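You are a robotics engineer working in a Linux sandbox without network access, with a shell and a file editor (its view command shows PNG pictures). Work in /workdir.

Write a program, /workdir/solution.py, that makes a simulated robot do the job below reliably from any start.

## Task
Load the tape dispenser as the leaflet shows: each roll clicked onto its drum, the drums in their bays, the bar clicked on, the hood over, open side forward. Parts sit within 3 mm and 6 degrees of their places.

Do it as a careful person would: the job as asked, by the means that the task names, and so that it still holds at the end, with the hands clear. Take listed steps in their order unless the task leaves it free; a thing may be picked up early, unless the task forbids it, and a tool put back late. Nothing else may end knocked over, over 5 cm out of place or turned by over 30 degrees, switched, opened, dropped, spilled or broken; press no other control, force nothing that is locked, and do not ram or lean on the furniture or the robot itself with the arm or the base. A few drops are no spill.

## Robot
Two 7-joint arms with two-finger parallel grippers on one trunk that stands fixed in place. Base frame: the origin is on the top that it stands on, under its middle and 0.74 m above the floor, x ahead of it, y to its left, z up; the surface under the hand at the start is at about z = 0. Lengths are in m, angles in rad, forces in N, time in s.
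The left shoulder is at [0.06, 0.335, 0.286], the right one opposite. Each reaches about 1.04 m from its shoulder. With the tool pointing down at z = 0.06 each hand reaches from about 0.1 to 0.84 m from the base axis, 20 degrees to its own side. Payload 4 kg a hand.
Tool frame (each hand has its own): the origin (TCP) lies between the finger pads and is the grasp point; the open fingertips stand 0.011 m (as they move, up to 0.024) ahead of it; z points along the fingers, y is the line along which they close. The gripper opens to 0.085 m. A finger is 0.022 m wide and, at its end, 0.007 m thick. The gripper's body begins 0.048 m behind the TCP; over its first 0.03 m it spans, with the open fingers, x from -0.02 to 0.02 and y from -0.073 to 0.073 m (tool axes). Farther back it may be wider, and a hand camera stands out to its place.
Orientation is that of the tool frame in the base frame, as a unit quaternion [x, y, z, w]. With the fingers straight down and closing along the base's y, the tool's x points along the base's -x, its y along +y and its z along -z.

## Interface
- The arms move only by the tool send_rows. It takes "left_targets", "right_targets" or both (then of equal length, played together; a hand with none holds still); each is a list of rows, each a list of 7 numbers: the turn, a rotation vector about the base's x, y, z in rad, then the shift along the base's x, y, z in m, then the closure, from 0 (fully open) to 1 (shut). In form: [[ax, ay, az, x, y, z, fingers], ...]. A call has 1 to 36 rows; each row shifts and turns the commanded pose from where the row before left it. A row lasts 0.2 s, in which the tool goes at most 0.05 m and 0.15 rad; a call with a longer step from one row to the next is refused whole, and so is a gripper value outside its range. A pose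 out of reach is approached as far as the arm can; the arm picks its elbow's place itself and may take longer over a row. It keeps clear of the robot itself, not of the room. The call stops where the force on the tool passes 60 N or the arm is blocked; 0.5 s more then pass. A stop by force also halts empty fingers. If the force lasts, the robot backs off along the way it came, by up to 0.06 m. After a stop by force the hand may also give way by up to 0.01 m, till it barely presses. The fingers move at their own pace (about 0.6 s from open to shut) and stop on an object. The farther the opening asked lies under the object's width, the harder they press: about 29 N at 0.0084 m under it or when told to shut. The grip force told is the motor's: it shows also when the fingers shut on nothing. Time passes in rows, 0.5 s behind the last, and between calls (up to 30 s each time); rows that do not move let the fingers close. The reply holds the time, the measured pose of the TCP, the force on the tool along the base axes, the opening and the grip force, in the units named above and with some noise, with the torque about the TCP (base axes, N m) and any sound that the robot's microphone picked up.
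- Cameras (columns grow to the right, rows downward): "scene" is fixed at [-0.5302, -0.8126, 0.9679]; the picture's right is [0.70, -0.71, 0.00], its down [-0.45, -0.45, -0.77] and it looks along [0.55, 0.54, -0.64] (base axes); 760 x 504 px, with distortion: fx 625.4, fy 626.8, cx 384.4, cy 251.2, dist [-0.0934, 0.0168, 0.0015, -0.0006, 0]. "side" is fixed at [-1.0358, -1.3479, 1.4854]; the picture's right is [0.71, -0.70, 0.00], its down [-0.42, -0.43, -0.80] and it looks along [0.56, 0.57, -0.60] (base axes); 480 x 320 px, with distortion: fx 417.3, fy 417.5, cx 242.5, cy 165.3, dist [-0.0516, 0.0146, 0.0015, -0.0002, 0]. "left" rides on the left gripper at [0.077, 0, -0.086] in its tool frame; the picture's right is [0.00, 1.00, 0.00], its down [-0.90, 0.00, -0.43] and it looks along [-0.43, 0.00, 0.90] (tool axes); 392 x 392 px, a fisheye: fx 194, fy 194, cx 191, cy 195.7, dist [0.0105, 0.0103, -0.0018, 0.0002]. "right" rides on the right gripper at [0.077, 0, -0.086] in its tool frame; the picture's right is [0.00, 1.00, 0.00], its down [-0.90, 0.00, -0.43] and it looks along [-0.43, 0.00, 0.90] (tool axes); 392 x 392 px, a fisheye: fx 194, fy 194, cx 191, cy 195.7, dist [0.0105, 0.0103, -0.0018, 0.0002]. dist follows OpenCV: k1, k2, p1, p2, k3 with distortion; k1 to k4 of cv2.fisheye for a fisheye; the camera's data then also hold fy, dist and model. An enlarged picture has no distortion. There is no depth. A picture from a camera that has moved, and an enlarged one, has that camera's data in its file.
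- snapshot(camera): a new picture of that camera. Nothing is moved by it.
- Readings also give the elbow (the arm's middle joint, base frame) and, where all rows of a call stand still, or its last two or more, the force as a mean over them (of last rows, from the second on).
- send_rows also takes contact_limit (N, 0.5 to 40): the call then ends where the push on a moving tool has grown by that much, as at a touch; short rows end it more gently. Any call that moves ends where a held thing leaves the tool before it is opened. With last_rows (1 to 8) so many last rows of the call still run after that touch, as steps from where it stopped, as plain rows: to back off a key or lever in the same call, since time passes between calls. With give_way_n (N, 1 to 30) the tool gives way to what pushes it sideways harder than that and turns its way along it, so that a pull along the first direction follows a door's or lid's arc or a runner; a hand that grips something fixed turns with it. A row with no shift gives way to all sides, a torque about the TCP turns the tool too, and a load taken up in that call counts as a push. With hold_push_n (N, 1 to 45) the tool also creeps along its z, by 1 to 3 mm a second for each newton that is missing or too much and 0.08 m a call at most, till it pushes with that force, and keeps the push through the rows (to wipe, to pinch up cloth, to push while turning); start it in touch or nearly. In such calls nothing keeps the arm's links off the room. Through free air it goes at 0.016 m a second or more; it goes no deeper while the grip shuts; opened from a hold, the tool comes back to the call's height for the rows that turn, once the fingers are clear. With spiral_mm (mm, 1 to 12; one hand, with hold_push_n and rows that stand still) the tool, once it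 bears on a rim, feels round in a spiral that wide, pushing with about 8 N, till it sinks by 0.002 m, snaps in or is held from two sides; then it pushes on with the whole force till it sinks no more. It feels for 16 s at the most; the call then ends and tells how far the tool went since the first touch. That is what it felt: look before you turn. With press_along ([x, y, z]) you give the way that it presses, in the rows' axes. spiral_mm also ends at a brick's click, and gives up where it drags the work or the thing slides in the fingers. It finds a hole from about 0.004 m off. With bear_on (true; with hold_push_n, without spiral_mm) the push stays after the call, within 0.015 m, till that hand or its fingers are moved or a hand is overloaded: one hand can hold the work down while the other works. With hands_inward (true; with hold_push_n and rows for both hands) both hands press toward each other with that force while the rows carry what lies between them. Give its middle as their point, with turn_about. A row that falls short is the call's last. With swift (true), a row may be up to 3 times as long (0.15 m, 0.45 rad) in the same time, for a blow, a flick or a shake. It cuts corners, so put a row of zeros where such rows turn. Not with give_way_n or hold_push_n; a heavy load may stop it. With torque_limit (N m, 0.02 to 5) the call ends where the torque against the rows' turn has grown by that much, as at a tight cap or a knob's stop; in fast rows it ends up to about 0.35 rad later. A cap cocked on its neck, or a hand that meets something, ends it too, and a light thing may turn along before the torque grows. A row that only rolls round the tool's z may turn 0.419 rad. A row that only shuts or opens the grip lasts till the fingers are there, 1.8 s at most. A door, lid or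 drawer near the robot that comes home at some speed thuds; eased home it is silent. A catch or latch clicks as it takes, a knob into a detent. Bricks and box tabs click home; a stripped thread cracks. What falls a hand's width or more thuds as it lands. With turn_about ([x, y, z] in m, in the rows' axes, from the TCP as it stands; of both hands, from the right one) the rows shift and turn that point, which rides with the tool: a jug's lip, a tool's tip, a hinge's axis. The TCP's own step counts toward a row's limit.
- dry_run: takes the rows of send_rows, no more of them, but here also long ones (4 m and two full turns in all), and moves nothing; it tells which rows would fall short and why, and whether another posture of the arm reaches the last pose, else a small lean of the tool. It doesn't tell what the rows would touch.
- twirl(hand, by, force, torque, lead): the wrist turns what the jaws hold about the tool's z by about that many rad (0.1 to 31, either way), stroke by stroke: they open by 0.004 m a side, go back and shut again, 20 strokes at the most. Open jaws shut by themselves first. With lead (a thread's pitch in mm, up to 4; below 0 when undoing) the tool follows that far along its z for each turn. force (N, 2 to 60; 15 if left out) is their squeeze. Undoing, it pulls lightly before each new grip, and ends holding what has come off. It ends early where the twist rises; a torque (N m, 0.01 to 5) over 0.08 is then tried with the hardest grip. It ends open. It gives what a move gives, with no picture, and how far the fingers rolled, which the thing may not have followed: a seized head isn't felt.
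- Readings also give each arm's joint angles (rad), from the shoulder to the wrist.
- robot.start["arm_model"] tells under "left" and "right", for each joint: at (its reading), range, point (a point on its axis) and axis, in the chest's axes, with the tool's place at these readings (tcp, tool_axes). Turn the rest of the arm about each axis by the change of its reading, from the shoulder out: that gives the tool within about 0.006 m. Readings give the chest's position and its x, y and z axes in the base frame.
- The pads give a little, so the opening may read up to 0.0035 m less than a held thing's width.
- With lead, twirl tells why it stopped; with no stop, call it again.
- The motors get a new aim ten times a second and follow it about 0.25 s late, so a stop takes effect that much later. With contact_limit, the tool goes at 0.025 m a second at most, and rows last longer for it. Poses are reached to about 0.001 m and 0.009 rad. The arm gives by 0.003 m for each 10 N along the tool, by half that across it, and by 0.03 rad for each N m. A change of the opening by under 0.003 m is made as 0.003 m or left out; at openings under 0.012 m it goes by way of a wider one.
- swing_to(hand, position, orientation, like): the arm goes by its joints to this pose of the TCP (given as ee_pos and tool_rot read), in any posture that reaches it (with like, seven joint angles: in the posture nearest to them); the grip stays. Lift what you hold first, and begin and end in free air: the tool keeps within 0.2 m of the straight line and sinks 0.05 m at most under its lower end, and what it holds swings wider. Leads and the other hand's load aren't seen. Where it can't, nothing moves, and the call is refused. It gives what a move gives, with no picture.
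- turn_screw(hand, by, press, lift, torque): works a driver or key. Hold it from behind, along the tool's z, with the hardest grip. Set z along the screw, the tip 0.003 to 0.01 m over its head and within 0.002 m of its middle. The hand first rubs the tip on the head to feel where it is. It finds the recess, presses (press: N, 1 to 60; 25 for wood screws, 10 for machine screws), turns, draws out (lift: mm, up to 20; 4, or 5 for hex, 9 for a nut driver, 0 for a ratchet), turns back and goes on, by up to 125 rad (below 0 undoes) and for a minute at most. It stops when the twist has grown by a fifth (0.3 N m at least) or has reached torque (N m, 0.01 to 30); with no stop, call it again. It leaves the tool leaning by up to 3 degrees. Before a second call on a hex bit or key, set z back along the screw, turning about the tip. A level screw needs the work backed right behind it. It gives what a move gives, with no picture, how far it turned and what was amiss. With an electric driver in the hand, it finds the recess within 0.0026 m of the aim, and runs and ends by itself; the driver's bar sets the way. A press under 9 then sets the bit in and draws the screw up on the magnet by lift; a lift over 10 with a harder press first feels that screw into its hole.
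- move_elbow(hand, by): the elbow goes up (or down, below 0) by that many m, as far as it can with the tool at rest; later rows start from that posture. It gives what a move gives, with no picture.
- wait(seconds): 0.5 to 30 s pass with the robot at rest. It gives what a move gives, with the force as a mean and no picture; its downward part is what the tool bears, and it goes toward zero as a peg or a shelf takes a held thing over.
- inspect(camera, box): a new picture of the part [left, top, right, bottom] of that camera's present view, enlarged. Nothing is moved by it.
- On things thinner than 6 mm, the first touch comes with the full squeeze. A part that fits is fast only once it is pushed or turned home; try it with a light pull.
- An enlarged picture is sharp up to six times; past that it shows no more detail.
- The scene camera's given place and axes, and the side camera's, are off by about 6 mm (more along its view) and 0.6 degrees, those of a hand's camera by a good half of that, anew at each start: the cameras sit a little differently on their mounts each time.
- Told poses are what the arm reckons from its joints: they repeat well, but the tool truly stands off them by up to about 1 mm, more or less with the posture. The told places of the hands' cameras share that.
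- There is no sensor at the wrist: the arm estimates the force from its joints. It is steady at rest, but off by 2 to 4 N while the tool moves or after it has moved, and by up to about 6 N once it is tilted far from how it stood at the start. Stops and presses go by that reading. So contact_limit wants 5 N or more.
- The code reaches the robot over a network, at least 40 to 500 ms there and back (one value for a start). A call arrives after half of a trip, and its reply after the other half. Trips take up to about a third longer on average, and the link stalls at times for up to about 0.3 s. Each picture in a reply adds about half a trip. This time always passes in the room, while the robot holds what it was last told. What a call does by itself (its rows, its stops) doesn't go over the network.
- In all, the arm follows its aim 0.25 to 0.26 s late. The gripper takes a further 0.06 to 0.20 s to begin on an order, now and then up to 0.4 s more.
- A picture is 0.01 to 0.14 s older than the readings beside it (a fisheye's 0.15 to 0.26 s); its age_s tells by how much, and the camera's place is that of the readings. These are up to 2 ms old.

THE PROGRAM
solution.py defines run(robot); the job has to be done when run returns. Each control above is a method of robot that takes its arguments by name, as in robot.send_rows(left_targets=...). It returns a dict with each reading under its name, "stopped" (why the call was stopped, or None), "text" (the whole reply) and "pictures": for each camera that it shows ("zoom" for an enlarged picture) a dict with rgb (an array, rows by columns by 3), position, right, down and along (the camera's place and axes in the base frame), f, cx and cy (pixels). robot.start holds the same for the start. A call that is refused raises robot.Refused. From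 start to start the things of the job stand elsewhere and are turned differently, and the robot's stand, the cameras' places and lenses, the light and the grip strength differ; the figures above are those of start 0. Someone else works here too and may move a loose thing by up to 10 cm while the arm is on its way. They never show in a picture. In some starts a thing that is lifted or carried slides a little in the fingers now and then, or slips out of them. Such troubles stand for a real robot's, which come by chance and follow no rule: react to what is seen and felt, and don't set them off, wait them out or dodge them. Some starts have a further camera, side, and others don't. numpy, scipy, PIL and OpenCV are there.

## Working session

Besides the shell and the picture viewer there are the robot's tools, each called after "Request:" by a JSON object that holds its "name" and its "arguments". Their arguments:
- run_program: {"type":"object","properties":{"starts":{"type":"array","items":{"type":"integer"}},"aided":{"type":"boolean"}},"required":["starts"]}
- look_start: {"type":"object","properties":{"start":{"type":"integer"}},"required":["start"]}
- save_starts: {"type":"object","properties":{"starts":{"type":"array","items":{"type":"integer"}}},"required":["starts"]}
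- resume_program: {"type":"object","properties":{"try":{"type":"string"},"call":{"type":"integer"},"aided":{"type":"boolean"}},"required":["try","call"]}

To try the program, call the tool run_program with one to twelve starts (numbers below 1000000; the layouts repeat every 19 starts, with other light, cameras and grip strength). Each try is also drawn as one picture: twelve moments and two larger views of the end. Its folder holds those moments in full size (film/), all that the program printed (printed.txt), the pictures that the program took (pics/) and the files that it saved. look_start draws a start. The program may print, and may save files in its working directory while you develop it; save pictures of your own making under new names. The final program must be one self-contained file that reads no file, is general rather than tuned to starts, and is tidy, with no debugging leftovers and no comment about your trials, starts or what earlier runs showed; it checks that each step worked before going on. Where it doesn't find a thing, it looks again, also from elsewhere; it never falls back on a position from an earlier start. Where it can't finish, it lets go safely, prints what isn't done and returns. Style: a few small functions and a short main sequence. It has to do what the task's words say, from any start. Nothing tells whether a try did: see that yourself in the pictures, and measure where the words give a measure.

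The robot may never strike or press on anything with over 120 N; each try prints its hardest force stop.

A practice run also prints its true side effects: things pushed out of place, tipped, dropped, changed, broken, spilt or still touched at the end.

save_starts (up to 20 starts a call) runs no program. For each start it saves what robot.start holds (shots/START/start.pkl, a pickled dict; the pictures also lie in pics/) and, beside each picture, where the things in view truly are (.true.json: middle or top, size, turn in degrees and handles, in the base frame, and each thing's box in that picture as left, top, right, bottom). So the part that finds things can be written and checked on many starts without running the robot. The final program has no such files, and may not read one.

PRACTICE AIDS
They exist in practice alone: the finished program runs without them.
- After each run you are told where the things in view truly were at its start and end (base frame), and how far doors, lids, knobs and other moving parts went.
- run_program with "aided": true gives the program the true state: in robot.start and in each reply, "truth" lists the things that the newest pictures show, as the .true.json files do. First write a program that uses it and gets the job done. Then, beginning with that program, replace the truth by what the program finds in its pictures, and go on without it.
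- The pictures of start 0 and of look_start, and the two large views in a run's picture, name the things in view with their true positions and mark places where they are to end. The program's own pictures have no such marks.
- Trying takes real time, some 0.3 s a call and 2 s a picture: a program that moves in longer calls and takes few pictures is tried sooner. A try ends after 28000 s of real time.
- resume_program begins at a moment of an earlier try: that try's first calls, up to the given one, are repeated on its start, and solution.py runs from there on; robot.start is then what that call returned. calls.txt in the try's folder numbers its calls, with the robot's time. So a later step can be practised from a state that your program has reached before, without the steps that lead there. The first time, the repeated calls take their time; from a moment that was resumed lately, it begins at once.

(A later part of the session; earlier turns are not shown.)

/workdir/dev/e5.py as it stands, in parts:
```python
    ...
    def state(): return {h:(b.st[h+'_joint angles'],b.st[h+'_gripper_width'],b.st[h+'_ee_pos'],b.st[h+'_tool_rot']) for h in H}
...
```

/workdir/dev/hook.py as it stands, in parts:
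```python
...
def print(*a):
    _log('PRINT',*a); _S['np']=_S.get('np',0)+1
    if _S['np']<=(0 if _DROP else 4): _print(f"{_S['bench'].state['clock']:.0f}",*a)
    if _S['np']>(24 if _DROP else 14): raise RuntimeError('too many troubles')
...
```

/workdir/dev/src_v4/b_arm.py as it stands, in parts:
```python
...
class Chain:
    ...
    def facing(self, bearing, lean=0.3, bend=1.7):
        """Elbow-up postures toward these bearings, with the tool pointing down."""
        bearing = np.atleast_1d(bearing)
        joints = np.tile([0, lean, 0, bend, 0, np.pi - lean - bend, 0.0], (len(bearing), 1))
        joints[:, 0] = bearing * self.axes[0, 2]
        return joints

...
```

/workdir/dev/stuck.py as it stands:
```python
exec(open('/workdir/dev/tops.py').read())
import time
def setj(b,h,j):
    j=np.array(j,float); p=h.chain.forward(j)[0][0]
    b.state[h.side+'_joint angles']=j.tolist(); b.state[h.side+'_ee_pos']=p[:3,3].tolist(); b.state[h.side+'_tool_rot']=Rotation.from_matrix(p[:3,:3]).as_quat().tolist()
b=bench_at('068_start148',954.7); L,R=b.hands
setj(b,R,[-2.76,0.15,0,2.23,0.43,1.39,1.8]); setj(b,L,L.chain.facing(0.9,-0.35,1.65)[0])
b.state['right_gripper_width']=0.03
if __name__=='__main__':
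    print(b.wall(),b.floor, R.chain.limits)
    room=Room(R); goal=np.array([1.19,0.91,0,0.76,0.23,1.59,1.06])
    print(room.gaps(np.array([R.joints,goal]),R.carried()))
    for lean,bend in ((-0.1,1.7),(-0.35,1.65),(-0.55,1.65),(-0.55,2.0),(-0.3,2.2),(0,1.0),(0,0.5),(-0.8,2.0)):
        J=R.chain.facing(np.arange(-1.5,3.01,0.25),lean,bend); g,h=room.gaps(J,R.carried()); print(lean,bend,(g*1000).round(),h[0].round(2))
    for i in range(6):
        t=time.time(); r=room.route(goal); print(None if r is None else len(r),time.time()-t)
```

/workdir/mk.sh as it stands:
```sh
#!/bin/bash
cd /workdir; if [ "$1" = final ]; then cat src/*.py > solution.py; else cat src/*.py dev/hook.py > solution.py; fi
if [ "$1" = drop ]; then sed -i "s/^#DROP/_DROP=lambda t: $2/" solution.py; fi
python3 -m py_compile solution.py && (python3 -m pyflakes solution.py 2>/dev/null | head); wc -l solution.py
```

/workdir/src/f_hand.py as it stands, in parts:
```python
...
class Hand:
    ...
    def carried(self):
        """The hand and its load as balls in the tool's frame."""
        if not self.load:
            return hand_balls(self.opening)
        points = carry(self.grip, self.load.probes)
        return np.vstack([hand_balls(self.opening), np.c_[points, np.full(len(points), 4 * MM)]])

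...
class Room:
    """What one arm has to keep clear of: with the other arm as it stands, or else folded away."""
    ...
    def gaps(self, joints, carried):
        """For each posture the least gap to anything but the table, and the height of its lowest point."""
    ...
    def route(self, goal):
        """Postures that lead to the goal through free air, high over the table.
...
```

```bash
cd /workdir; cat > dev/stuck5.py <<'E'
__name__='x'
exec(open('/workdir/dev/stuck.py').read())
back=R.joints; front=np.array([1.39,-0.06,0,2.03,0.01,1.16,0.52]); b.state['right_gripper_width']=0.036
def park(be):
    j=R.chain.facing(be,-0.55,1.65)[0]; j[6]=0.52; return j
for roll in (0,.52,1.5,2.5,-1.5):
    J=R.chain.facing(np.arange(-2.1,0.7,0.3),-0.55,1.65); J[:,6]=roll; print(roll,(Room(R).gaps(J,R.carried())[0]*1000).round())
for be in (0.3,0,-0.3,-1.5):
  for i in range(2):
    R.trail=[]; setj(b,R,park(be)); t=time.time(); r=Room(R).route(np.array([-2.74,0.29,0,2.18,0.43,1.32,1.75])); print(be,'in',None if r is None else len(r),round(time.time()-t,1))
    if r is None: continue
    way=[front,park(be),*r,back]
    for a,c in zip(way,way[1:]): R.trail.extend(np.linspace(a,c,int(np.abs(c-a)[:6].max()/.5)+2))
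    setj(b,R,back); t=time.time(); r=Room(R).route(np.array([0.59,0.02,0,1.78,-0.73,1.12,-1.78])); print('   out',None if r is None else len(r),round(time.time()-t,1))
E
python3 dev/stuck5.py; awk '$2>=645 && $2<=720' runs/068_start148/calls.txt | tr '\n' ';'
```

```text
0 [60. 60. 41. 21. 13. 15. 27. 49. 60. 60.]
0.52 [60. 46. 27. 18. 17. 29. 44. 60. 60. 60.]
1.5 [55. 46. 43. 43. 44. 45. 55. 55. 55. 55.]
2.5 [58. 58. 58. 54. 53. 54. 58. 58. 58. 58.]
-1.5 [55. 55. 55. 50. 43. 46. 44. 46. 51. 55.]
364 645.3 s send_rows;365 648.9 s swing_to;366 649.7 s send_rows;367 649.8 s inspect;368 651.8 s send_rows;369 651.9 s inspect;370 652.2 s inspect;371 656.9 s swing_to;372 660.5 s swing_to;373 660.5 s inspect;374 663.1 s send_rows;375 664.0 s swing_to;376 666.8 s swing_to;377 667.6 s send_rows;378 667.7 s inspect;379 669.6 s send_rows;380 669.7 s inspect;381 670.6 s send_rows;382 671.9 s send_rows;383 673.1 s send_rows;384 674.5 s send_rows;385 676.7 s send_rows;386 683.1 s swing_to;387 683.2 s snapshot;388 684.7 s send_rows;389 690.5 s send_rows;390 691.5 s send_rows;391 693.3 s send_rows;392 694.5 s send_rows;393 694.5 s inspect;394 696.5 s send_rows;395 697.3 s swing_to;396 700.7 s swing_to;397 704.1 s swing_to;398 707.6 s swing_to;399 708.4 s send_rows;400 708.5 s inspect;401 710.4 s send_rows;402 710.5 s inspect;403 711.4 s send_rows;404 713.3 s send_rows;405 714.5 s send_rows;406 715.6 s send_rows;407 718.8 s send_rows;408 718.9 s inspect;409 719.0 s inspect;Traceback (most recent call last):
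  File "/workdir/dev/stuck5.py", line 10, in <module>
    R.trail=[]; setj(b,R,park(be)); t=time.time(); r=Room(R).route(np.array([-2.74,0.29,0,2.18,0.43,1.32,1.75])); print(be,'in',None if r is None else len(r),round(time.time()-t,1))
                                                     ~~~~~~~~~~~~~^^^^^^^^^^^^^^^^^^^^^^^^^^^^^^^^^^^^^^^^^^^^^^
  File "<string>", line 1055, in route
    return _nx.concatenate(arrs, 0, dtype=dtype, casting=casting)
           ~~~~~~~~~~~~~~~^^^^^^^^^^^^^^^^^^^^^^^^^^^^^^^^^^^^^^^
ValueError: all the input array dimensions except for the concatenation axis must match exactly, but along dimension 1, the array at index 0 has size 0 and the array at index 1 has size 7
```

```bash
cd /workdir; sed -i 's/R.trail=\[\]/R.trail=[front]/; s/j\[6\]=0.52/j[6]=1.0/' dev/stuck5.py; python3 dev/stuck5.py
```

```text
0 [60. 60. 41. 21. 13. 15. 27. 49. 60. 60.]
0.52 [60. 46. 27. 18. 17. 29. 44. 60. 60. 60.]
1.5 [55. 46. 43. 43. 44. 45. 55. 55. 55. 55.]
2.5 [58. 58. 58. 54. 53. 54. 58. 58. 58. 58.]
-1.5 [55. 55. 55. 50. 43. 46. 44. 46. 51. 55.]
0.3 in None 3.5
0.3 in None 3.5
0 in None 3.3
0 in 6 1.0
   out 14 1.3
-0.3 in 8 0.7
   out 14 1.4
-0.3 in 9 0.6
   out 14 1.3
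-1.5 in 2 0.1
   out 9 1.4
-1.5 in 2 0.2
   out None 5.4
```

```bash
cd /workdir; awk 'length>120{print FILENAME": "FNR}' src/*.py; ./mk.sh final; cp solution.py dev/final_v3.py; grep -nE "open\(|truth|_log|pickle" solution.py | head
```

```text
2157 solution.py
```

Request:
{"name": "run_program", "arguments": {"starts": [1010,1011,1012,1013,1014,1015,1016,1017,1018,1019]}}

```text
start 1010: the program ran to its end; ended at 1217 s after 593 calls; force stops 0; side effects: none; picture: runs/069_start1010/film.png
truly, at the start (base frame, m): bench tape dispenser middle [0.246, -0.205, 0.042], turned -79.0 degrees; yellow drum middle [0.355, 0.239, 0.023], turned -82.0 degrees; red drum middle [0.37, 0.138, 0.029], turned -82.0 degrees; blue drum middle [0.427, -0.085, 0.031], turned 48.0 degrees; clear dust hood middle [0.392, -0.478, 0.068], turned -117.0 degrees; narrow tape roll middle [0.22, 0.224, 0.006], turned -69.0 degrees; medium tape roll middle [0.152, 0.004, 0.012], turned 93.0 degrees; wide tape roll middle [0.133, -0.47, 0.018], turned -164.0 degrees; tape rest bar middle [0.144, -0.625, 0.006], turned 22.0 degrees; leaflet middle [0.608, -0.202, 0.133], turned -88.0 degrees; loading board middle [0.37, 0.138, 0.007], turned -82.0 degrees
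truly, at the end (base frame, m): bench tape dispenser middle [0.246, -0.205, 0.042], turned -79.0 degrees; yellow drum middle [0.25, -0.143, 0.07], turned 11.0 degrees; red drum middle [0.259, -0.19, 0.07], turned -169.0 degrees; blue drum middle [0.271, -0.25, 0.07], turned -169.0 degrees; clear dust hood middle [0.261, -0.202, 0.082], turned -79.0 degrees; narrow tape roll middle [0.25, -0.143, 0.07], turned 11.0 degrees; medium tape roll middle [0.259, -0.19, 0.07], turned 11.0 degrees; wide tape roll middle [0.271, -0.25, 0.07], turned 11.0 degrees; tape rest bar middle [0.177, -0.218, 0.058], turned -79.0 degrees; leaflet middle [0.608, -0.202, 0.133], turned -88.0 degrees; loading board middle [0.372, 0.14, 0.007], turned -82.0 degrees
the 24 mm roll isn't where it was; trying again
the bar slipped out; trying again
the bar didn't click, and is to be turned over; beginning the step anew

start 1011: the program ran to its end; ended at 829 s after 447 calls; force stops 0; side effects: none; picture: runs/069_start1011/film.png
truly, at the start (base frame, m): bench tape dispenser middle [0.218, 0.027, 0.042], turned -173.0 degrees; yellow drum middle [0.417, 0.477, 0.023], turned -103.0 degrees; red drum middle [0.407, 0.097, 0.025], turned 72.0 degrees; blue drum middle [0.372, 0.278, 0.035], turned -103.0 degrees; clear dust hood middle [0.515, -0.193, 0.068], turned -6.0 degrees; narrow tape roll middle [0.21, 0.484, 0.006], turned 10.0 degrees; medium tape roll middle [0.188, 0.287, 0.012], turned -94.0 degrees; wide tape roll middle [0.156, -0.173, 0.018], turned -42.0 degrees; tape rest bar middle [0.297, -0.372, 0.006], turned -142.0 degrees; leaflet middle [0.6, 0.102, 0.133], turned -94.0 degrees; loading board middle [0.394, 0.378, 0.007], turned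 -103.0 degrees
truly, at the end (base frame, m): bench tape dispenser middle [0.218, 0.027, 0.042], turned -173.0 degrees; yellow drum middle [0.279, 0.018, 0.07], turned -83.0 degrees; red drum middle [0.233, 0.012, 0.07], turned 97.0 degrees; blue drum middle [0.172, 0.005, 0.07], turned 97.0 degrees; clear dust hood middle [0.221, 0.012, 0.082], turned -173.0 degrees; narrow tape roll middle [0.279, 0.018, 0.07], turned -83.0 degrees; medium tape roll middle [0.233, 0.012, 0.07], turned -83.0 degrees; wide tape roll middle [0.172, 0.005, 0.07], turned -83.0 degrees; tape rest bar middle [0.209, 0.096, 0.058], turned 8.0 degrees; loading board middle [0.395, 0.377, 0.007], turned -103.0 degrees; leaflet middle [0.6, 0.102, 0.133], turned -94.0 degrees

start 1012: the program ran to its end; ended at 862 s after 449 calls; force stops 0; side effects: none; picture: runs/069_start1012/film.png
truly, at the start (base frame, m): bench tape dispenser middle [0.261, -0.228, 0.042], turned 11.0 degrees; yellow drum middle [0.409, 0.193, 0.023], turned -100.0 degrees; red drum middle [0.252, 0.114, 0.025], turned -168.0 degrees; blue drum middle [0.374, -0.008, 0.035], turned -100.0 degrees; clear dust hood middle [0.385, -0.472, 0.068], turned -59.0 degrees; narrow tape roll middle [0.128, 0.124, 0.006], turned 105.0 degrees; medium tape roll middle [0.144, -0.009, 0.012], turned -156.0 degrees; wide tape roll middle [0.084, -0.471, 0.018], turned 128.0 degrees; tape rest bar middle [0.219, -0.681, 0.006], turned 127.0 degrees; leaflet middle [0.605, -0.277, 0.133], turned -88.0 degrees; loading board middle [0.391, 0.092, 0.007], turned -100.0 degrees
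truly, at the end (base frame, m): bench tape dispenser middle [0.261, -0.228, 0.042], turned 11.0 degrees; yellow drum middle [0.2, -0.224, 0.07], turned 101.0 degrees; red drum middle [0.246, -0.215, 0.07], turned 101.0 degrees; blue drum middle [0.305, -0.203, 0.07], turned 101.0 degrees; clear dust hood middle [0.258, -0.213, 0.082], turned 11.0 degrees; narrow tape roll middle [0.2, -0.224, 0.07], turned -79.0 degrees; medium tape roll middle [0.246, -0.215, 0.07], turned -79.0 degrees; wide tape roll middle [0.305, -0.203, 0.07], turned 101.0 degrees; tape rest bar middle [0.275, -0.297, 0.058], turned -169.0 degrees; leaflet middle [0.605, -0.277, 0.133], turned -88.0 degrees; loading board middle [0.392, 0.092, 0.007], turned -100.0 degrees

start 1013: the program ran to its end; ended at 1023 s after 502 calls; force stops 0; side effects: none; picture: runs/069_start1013/film.png
truly, at the start (base frame, m): bench tape dispenser middle [0.268, -0.247, 0.042], turned 3.0 degrees; yellow drum middle [0.305, 0.142, 0.023], turned -90.0 degrees; red drum middle [0.501, 0.05, 0.025], turned 175.0 degrees; blue drum middle [0.305, -0.062, 0.035], turned -90.0 degrees; clear dust hood middle [0.299, -0.52, 0.068], turned -88.0 degrees; narrow tape roll middle [0.071, 0.208, 0.006], turned 2.0 degrees; medium tape roll middle [-0.003, -0.153, 0.012], turned -110.0 degrees; wide tape roll middle [0.105, -0.45, 0.018], turned -68.0 degrees; tape rest bar middle [0.111, -0.627, 0.006], turned -116.0 degrees; leaflet middle [0.528, -0.241, 0.133], turned -85.0 degrees; loading board middle [0.305, 0.04, 0.007], turned -90.0 degrees
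truly, at the end (base frame, m): bench tape dispenser middle [0.268, -0.247, 0.042], turned 3.0 degrees; yellow drum middle [0.207, -0.233, 0.07], turned 93.0 degrees; red drum middle [0.255, -0.231, 0.07], turned -88.0 degrees; blue drum middle [0.315, -0.228, 0.07], turned 93.0 degrees; clear dust hood middle [0.267, -0.231, 0.082], turned 3.0 degrees; narrow tape roll middle [0.207, -0.233, 0.07], turned -87.0 degrees; medium tape roll middle [0.255, -0.231, 0.07], turned -88.0 degrees; wide tape roll middle [0.315, -0.228, 0.07], turned 93.0 degrees; tape rest bar middle [0.271, -0.317, 0.058], turned 3.0 degrees; leaflet middle [0.528, -0.241, 0.133], turned -85.0 degrees; loading board middle [0.305, 0.04, 0.007], turned -90.0 degrees; sealed tape carton middle [0.56, 0.28, 0.055], turned -84.0 degrees
the loaded yellow drum slipped out; trying again

start 1014: the program ran to its end; ended at 1406 s after 728 calls; force stops 0; side effects: none; picture: runs/069_start1014/film.png
truly, at the start (base frame, m): bench tape dispenser middle [0.503, 0.004, 0.042], turned 176.0 degrees; yellow drum middle [0.895, -0.035, 0.023], turned 172.0 degrees; red drum middle [0.783, -0.283, 0.025], turned -163.0 degrees; blue drum middle [0.612, 0.19, 0.031], turned -158.0 degrees; clear dust hood middle [0.181, 0.148, 0.068], turned 117.0 degrees; narrow tape roll middle [0.924, 0.185, 0.006], turned 50.0 degrees; medium tape roll middle [0.736, 0.251, 0.012], turned 100.0 degrees; wide tape roll middle [0.011, 0.123, 0.018], turned -154.0 degrees; tape rest bar middle [0.319, 0.084, 0.006], turned -104.0 degrees; leaflet middle [0.459, -0.248, 0.133], turned -173.0 degrees
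truly, at the end (base frame, m): bench tape dispenser middle [0.503, 0.004, 0.042], turned 176.0 degrees; yellow drum middle [0.562, -0.016, 0.07], turned 86.0 degrees; red drum middle [0.514, -0.012, 0.07], turned 86.0 degrees; blue drum middle [0.454, -0.008, 0.07], turned -94.0 degrees; clear dust hood middle [0.502, -0.011, 0.082], turned 175.0 degrees; narrow tape roll middle [0.562, -0.016, 0.07], turned -94.0 degrees; medium tape roll middle [0.514, -0.012, 0.07], turned -94.0 degrees; wide tape roll middle [0.454, -0.008, 0.07], turned -94.0 degrees; tape rest bar middle [0.508, 0.074, 0.058], turned -4.0 degrees; leaflet middle [0.459, -0.248, 0.133], turned -173.0 degrees; loading board middle [0.797, -0.021, 0.007], turned 172.0 degrees
the 12 mm roll slipped out; trying again
the 12 mm roll slipped out; trying again
the 12 mm roll slipped out; trying again
the red drum slipped out; trying again
the 24 mm roll slipped out; trying again
the 24 mm roll slipped out; trying again
the 24 mm roll slipped out; trying again
the blue drum slipped out; trying again
the hood slipped out; trying again

start 1015: the program ran to its end; ended at 802 s after 416 calls; force stops 0; side effects: none; picture: runs/069_start1015/film.png
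truly, at the start (base frame, m): bench tape dispenser middle [0.321, -0.28, 0.042], turned 176.0 degrees; yellow drum middle [0.396, 0.127, 0.023], turned -90.0 degrees; red drum middle [0.397, 0.025, 0.029], turned -90.0 degrees; blue drum middle [0.397, -0.077, 0.035], turned -90.0 degrees; clear dust hood middle [0.369, -0.561, 0.068], turned -5.0 degrees; narrow tape roll middle [0.121, 0.1, 0.006], turned -51.0 degrees; medium tape roll middle [0.238, -0.073, 0.012], turned 120.0 degrees; wide tape roll middle [0.157, -0.468, 0.018], turned 29.0 degrees; tape rest bar middle [0.172, -0.734, 0.006], turned -130.0 degrees; leaflet middle [0.599, -0.306, 0.133], turned -89.0 degrees; loading board middle [0.397, 0.025, 0.007], turned -90.0 degrees; sealed tape carton middle [0.61, 0.23, 0.055], turned -84.0 degrees
truly, at the end (base frame, m): bench tape dispenser middle [0.321, -0.28, 0.042], turned 176.0 degrees; yellow drum middle [0.379, -0.3, 0.07], turned 86.0 degrees; red drum middle [0.332, -0.297, 0.07], turned 86.0 degrees; blue drum middle [0.272, -0.293, 0.07], turned -95.0 degrees; clear dust hood middle [0.32, -0.297, 0.082], turned 176.0 degrees; narrow tape roll middle [0.379, -0.3, 0.07], turned 86.0 degrees; medium tape roll middle [0.332, -0.297, 0.07], turned -94.0 degrees; wide tape roll middle [0.272, -0.293, 0.07], turned 85.0 degrees; tape rest bar middle [0.326, -0.21, 0.058], turned -4.0 degrees; leaflet middle [0.599, -0.306, 0.133], turned -89.0 degrees; loading board middle [0.397, 0.025, 0.007], turned -89.0 degrees

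start 1016: the program ran to its end; ended at 936 s after 498 calls; force stops 0; side effects: none; picture: runs/069_start1016/film.png
truly, at the start (base frame, m): bench tape dispenser middle [0.355, 0.132, 0.042], turned 179.0 degrees; yellow drum middle [0.355, 0.492, 0.023], turned -90.0 degrees; red drum middle [0.523, 0.401, 0.025], turned -57.0 degrees; blue drum middle [0.246, 0.343, 0.031], turned -116.0 degrees; clear dust hood middle [0.351, -0.086, 0.068], turned -91.0 degrees; narrow tape roll middle [0.128, 0.521, 0.006], turned -116.0 degrees; medium tape roll middle [0.094, 0.168, 0.012], turned 132.0 degrees; wide tape roll middle [0.126, -0.036, 0.018], turned 99.0 degrees; tape rest bar middle [0.253, -0.294, 0.006], turned -48.0 degrees; loading board middle [0.355, 0.39, 0.007], turned -90.0 degrees; leaflet middle [0.598, 0.071, 0.133], turned -90.0 degrees; sealed tape carton middle [0.61, 0.63, 0.055], turned -84.0 degrees
truly, at the end (base frame, m): bench tape dispenser middle [0.355, 0.132, 0.042], turned 179.0 degrees; yellow drum middle [0.415, 0.115, 0.07], turned 88.0 degrees; red drum middle [0.367, 0.116, 0.07], turned -91.0 degrees; blue drum middle [0.307, 0.117, 0.07], turned -91.0 degrees; clear dust hood middle [0.354, 0.115, 0.082], turned 178.0 degrees; narrow tape roll middle [0.415, 0.115, 0.07], turned -92.0 degrees; medium tape roll middle [0.367, 0.116, 0.07], turned 89.0 degrees; wide tape roll middle [0.307, 0.117, 0.07], turned 89.0 degrees; tape rest bar middle [0.357, 0.202, 0.058], turned -1.0 degrees; leaflet middle [0.598, 0.071, 0.133], turned -90.0 degrees; loading board middle [0.356, 0.39, 0.007], turned -91.0 degrees
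the loaded blue drum slipped out; trying again

start 1017: the program ran to its end; ended at 715 s after 422 calls; force stops 0; side effects: none; picture: runs/069_start1017/film.png
truly, at the start (base frame, m): bench tape dispenser middle [0.245, 0.057, 0.042], turned -53.0 degrees; yellow drum middle [0.42, 0.48, 0.023], turned -89.0 degrees; red drum middle [0.421, 0.378, 0.029], turned -89.0 degrees; blue drum middle [0.422, 0.277, 0.035], turned -89.0 degrees; clear dust hood middle [0.36, -0.2, 0.068], turned 147.0 degrees; narrow tape roll middle [0.108, 0.448, 0.006], turned 174.0 degrees; medium tape roll middle [0.168, 0.317, 0.012], turned -86.0 degrees; wide tape roll middle [0.085, -0.195, 0.018], turned -143.0 degrees; tape rest bar middle [0.328, -0.372, 0.006], turned 26.0 degrees; leaflet middle [0.588, 0.115, 0.133], turned -90.0 degrees; loading board middle [0.421, 0.378, 0.007], turned -89.0 degrees
truly, at the end (base frame, m): bench tape dispenser middle [0.245, 0.057, 0.042], turned -53.0 degrees; yellow drum middle [0.222, 0.115, 0.07], turned 37.0 degrees; red drum middle [0.251, 0.077, 0.07], turned -143.0 degrees; blue drum middle [0.287, 0.029, 0.07], turned 37.0 degrees; clear dust hood middle [0.257, 0.066, 0.082], turned -52.0 degrees; narrow tape roll middle [0.222, 0.115, 0.07], turned -143.0 degrees; medium tape roll middle [0.251, 0.077, 0.07], turned 37.0 degrees; wide tape roll middle [0.287, 0.029, 0.07], turned -143.0 degrees; tape rest bar middle [0.19, 0.015, 0.058], turned 127.0 degrees; leaflet middle [0.588, 0.115, 0.133], turned -90.0 degrees; loading board middle [0.422, 0.378, 0.007], turned -89.0 degrees

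start 1018: the program ran to its end; ended at 856 s after 453 calls; force stops 0; side effects: none; picture: runs/069_start1018/film.png
truly, at the start (base frame, m): bench tape dispenser middle [0.291, 0.298, 0.042], turned -88.0 degrees; yellow drum middle [0.361, 0.729, 0.023], turned -82.0 degrees; red drum middle [0.375, 0.628, 0.029], turned -82.0 degrees; blue drum middle [0.389, 0.527, 0.035], turned -82.0 degrees; clear dust hood middle [0.435, -0.03, 0.068], turned -13.0 degrees; narrow tape roll middle [0.105, 0.714, 0.006], turned -133.0 degrees; medium tape roll middle [0.158, 0.558, 0.012], turned 46.0 degrees; wide tape roll middle [0.213, 0.069, 0.018], turned 66.0 degrees; tape rest bar middle [0.172, -0.1, 0.006], turned 4.0 degrees; leaflet middle [0.588, 0.33, 0.133], turned -97.0 degrees; loading board middle [0.375, 0.628, 0.007], turned -82.0 degrees
truly, at the end (base frame, m): bench tape dispenser middle [0.291, 0.298, 0.042], turned -88.0 degrees; yellow drum middle [0.304, 0.359, 0.07], turned -178.0 degrees; red drum middle [0.306, 0.311, 0.07], turned 2.0 degrees; blue drum middle [0.308, 0.25, 0.07], turned -177.0 degrees; clear dust hood middle [0.306, 0.299, 0.082], turned -88.0 degrees; narrow tape roll middle [0.304, 0.359, 0.07], turned -178.0 degrees; medium tape roll middle [0.306, 0.311, 0.07], turned -178.0 degrees; wide tape roll middle [0.308, 0.25, 0.07], turned 3.0 degrees; tape rest bar middle [0.221, 0.295, 0.058], turned 93.0 degrees; leaflet middle [0.588, 0.33, 0.133], turned -97.0 degrees; loading board middle [0.375, 0.628, 0.007], turned -82.0 degrees
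the bar slipped out; trying again

start 1019: the program ran to its end; ended at 855 s after 456 calls; force stops 0; side effects: none; picture: runs/069_start1019/film.png
truly, at the start (base frame, m): bench tape dispenser middle [0.219, 0.088, 0.042], turned 173.0 degrees; yellow drum middle [0.364, 0.53, 0.023], turned -92.0 degrees; red drum middle [0.196, 0.55, 0.025], turned -99.0 degrees; blue drum middle [0.356, 0.326, 0.035], turned -92.0 degrees; clear dust hood middle [0.354, -0.144, 0.068], turned -86.0 degrees; narrow tape roll middle [0.213, 0.336, 0.006], turned -139.0 degrees; medium tape roll middle [0.023, 0.19, 0.012], turned -89.0 degrees; wide tape roll middle [0.224, -0.086, 0.018], turned -13.0 degrees; tape rest bar middle [0.211, -0.26, 0.006], turned 66.0 degrees; sealed tape carton middle [0.61, 0.63, 0.055], turned -84.0 degrees; loading board middle [0.36, 0.428, 0.007], turned -92.0 degrees; leaflet middle [0.577, 0.182, 0.133], turned -96.0 degrees
truly, at the end (base frame, m): bench tape dispenser middle [0.219, 0.088, 0.042], turned 173.0 degrees; yellow drum middle [0.277, 0.064, 0.07], turned 83.0 degrees; red drum middle [0.229, 0.07, 0.07], turned -97.0 degrees; blue drum middle [0.169, 0.078, 0.07], turned 83.0 degrees; clear dust hood middle [0.217, 0.073, 0.082], turned 173.0 degrees; narrow tape roll middle [0.277, 0.064, 0.07], turned -97.0 degrees; medium tape roll middle [0.229, 0.07, 0.07], turned -97.0 degrees; wide tape roll middle [0.169, 0.078, 0.07], turned 83.0 degrees; tape rest bar middle [0.228, 0.157, 0.058], turned -7.0 degrees; loading board middle [0.36, 0.428, 0.007], turned -92.0 degrees; leaflet middle [0.577, 0.182, 0.133], turned -96.0 degrees
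```

```bash
cd /workdir; python3 - <<'E'
import numpy as np
# start: dispenser(x,y,yaw), yellow, red, blue (x,y,yaw), hood, bar -- as reported at the end of each try
D={1010:[(246,-205,-79),(250,-143,11),(259,-190,-169),(271,-250,-169),(261,-202,-79),(177,-218,-79)],
1011:[(218,27,-173),(279,18,-83),(233,12,97),(172,5,97),(221,12,-173),(209,96,8)],
1012:[(261,-228,11),(200,-224,101),(246,-215,101),(305,-203,101),(258,-213,11),(275,-297,-169)],
1013:[(268,-247,3),(207,-233,93),(255,-231,-88),(315,-228,93),(267,-231,3),(271,-317,3)],
1014:[(503,4,176),(562,-16,86),(514,-12,86),(454,-8,-94),(502,-11,175),(508,74,-4)],
1015:[(321,-280,176),(379,-300,86),(332,-297,86),(272,-293,-95),(320,-297,176),(326,-210,-4)],
1016:[(355,132,179),(415,115,88),(367,116,-91),(307,117,-91),(354,115,178),(357,202,-1)],
1017:[(245,57,-53),(222,115,37),(251,77,-143),(287,29,37),(257,66,-52),(190,15,127)],
1018:[(291,298,-88),(304,359,-178),(306,311,2),(308,250,-177),(306,299,-88),(221,295,93)],
1019:[(219,88,173),(277,64,83),(229,70,-97),(169,78,83),(217,73,173),(228,157,-7)]}
want=[(-60,16,90,180),(-12,16,90,180),(48,16,90,180),(0,16,0,360),(0,-70,0,180)]
for s,(d,*ps) in D.items():
    a=np.radians(d[2]); R=np.array([[np.cos(a),np.sin(a)],[-np.sin(a),np.cos(a)]])
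    e=[np.linalg.norm(R@np.subtract(p[:2],d[:2])-w[:2]) for p,w in zip(ps,want)]
    t=[abs((p[2]-d[2]-w[2]+w[3]/2)%w[3]-w[3]/2) for p,w in zip(ps,want)]
    print(s,np.round(e,1),max(t))
E
cmp solution.py dev/final_v3.py && echo same; cmp solution.py runs/069_start1014/solution.py && echo same_as_run
```

```text
1010 [0.3 0.4 0.9 0.7 0.5] 0.0
1011 [0.7 1.3 0.4 1.4 0.7] 1.0
1012 [1.  0.4 0.2 0.7 0.7] 0.0
1013 [1.2 0.7 0.5 0.2 0.7] 1.0
1014 [0.3 0.8 0.6 1.  0.2] 1.0
1015 [0.8 0.2 0.4 1.  0.2] 1.0
1016 [0.3 0.3 0.3 1.2 0.8] 1.0
1017 [0.6 0.9 0.8 1.  0.9] 1.0
1018 [1.  0.7 0.9 1.1 0.6] 1.0
1019 [0.9 0.7 0.4 0.9 0.7] 0.0
same
same_as_run
```

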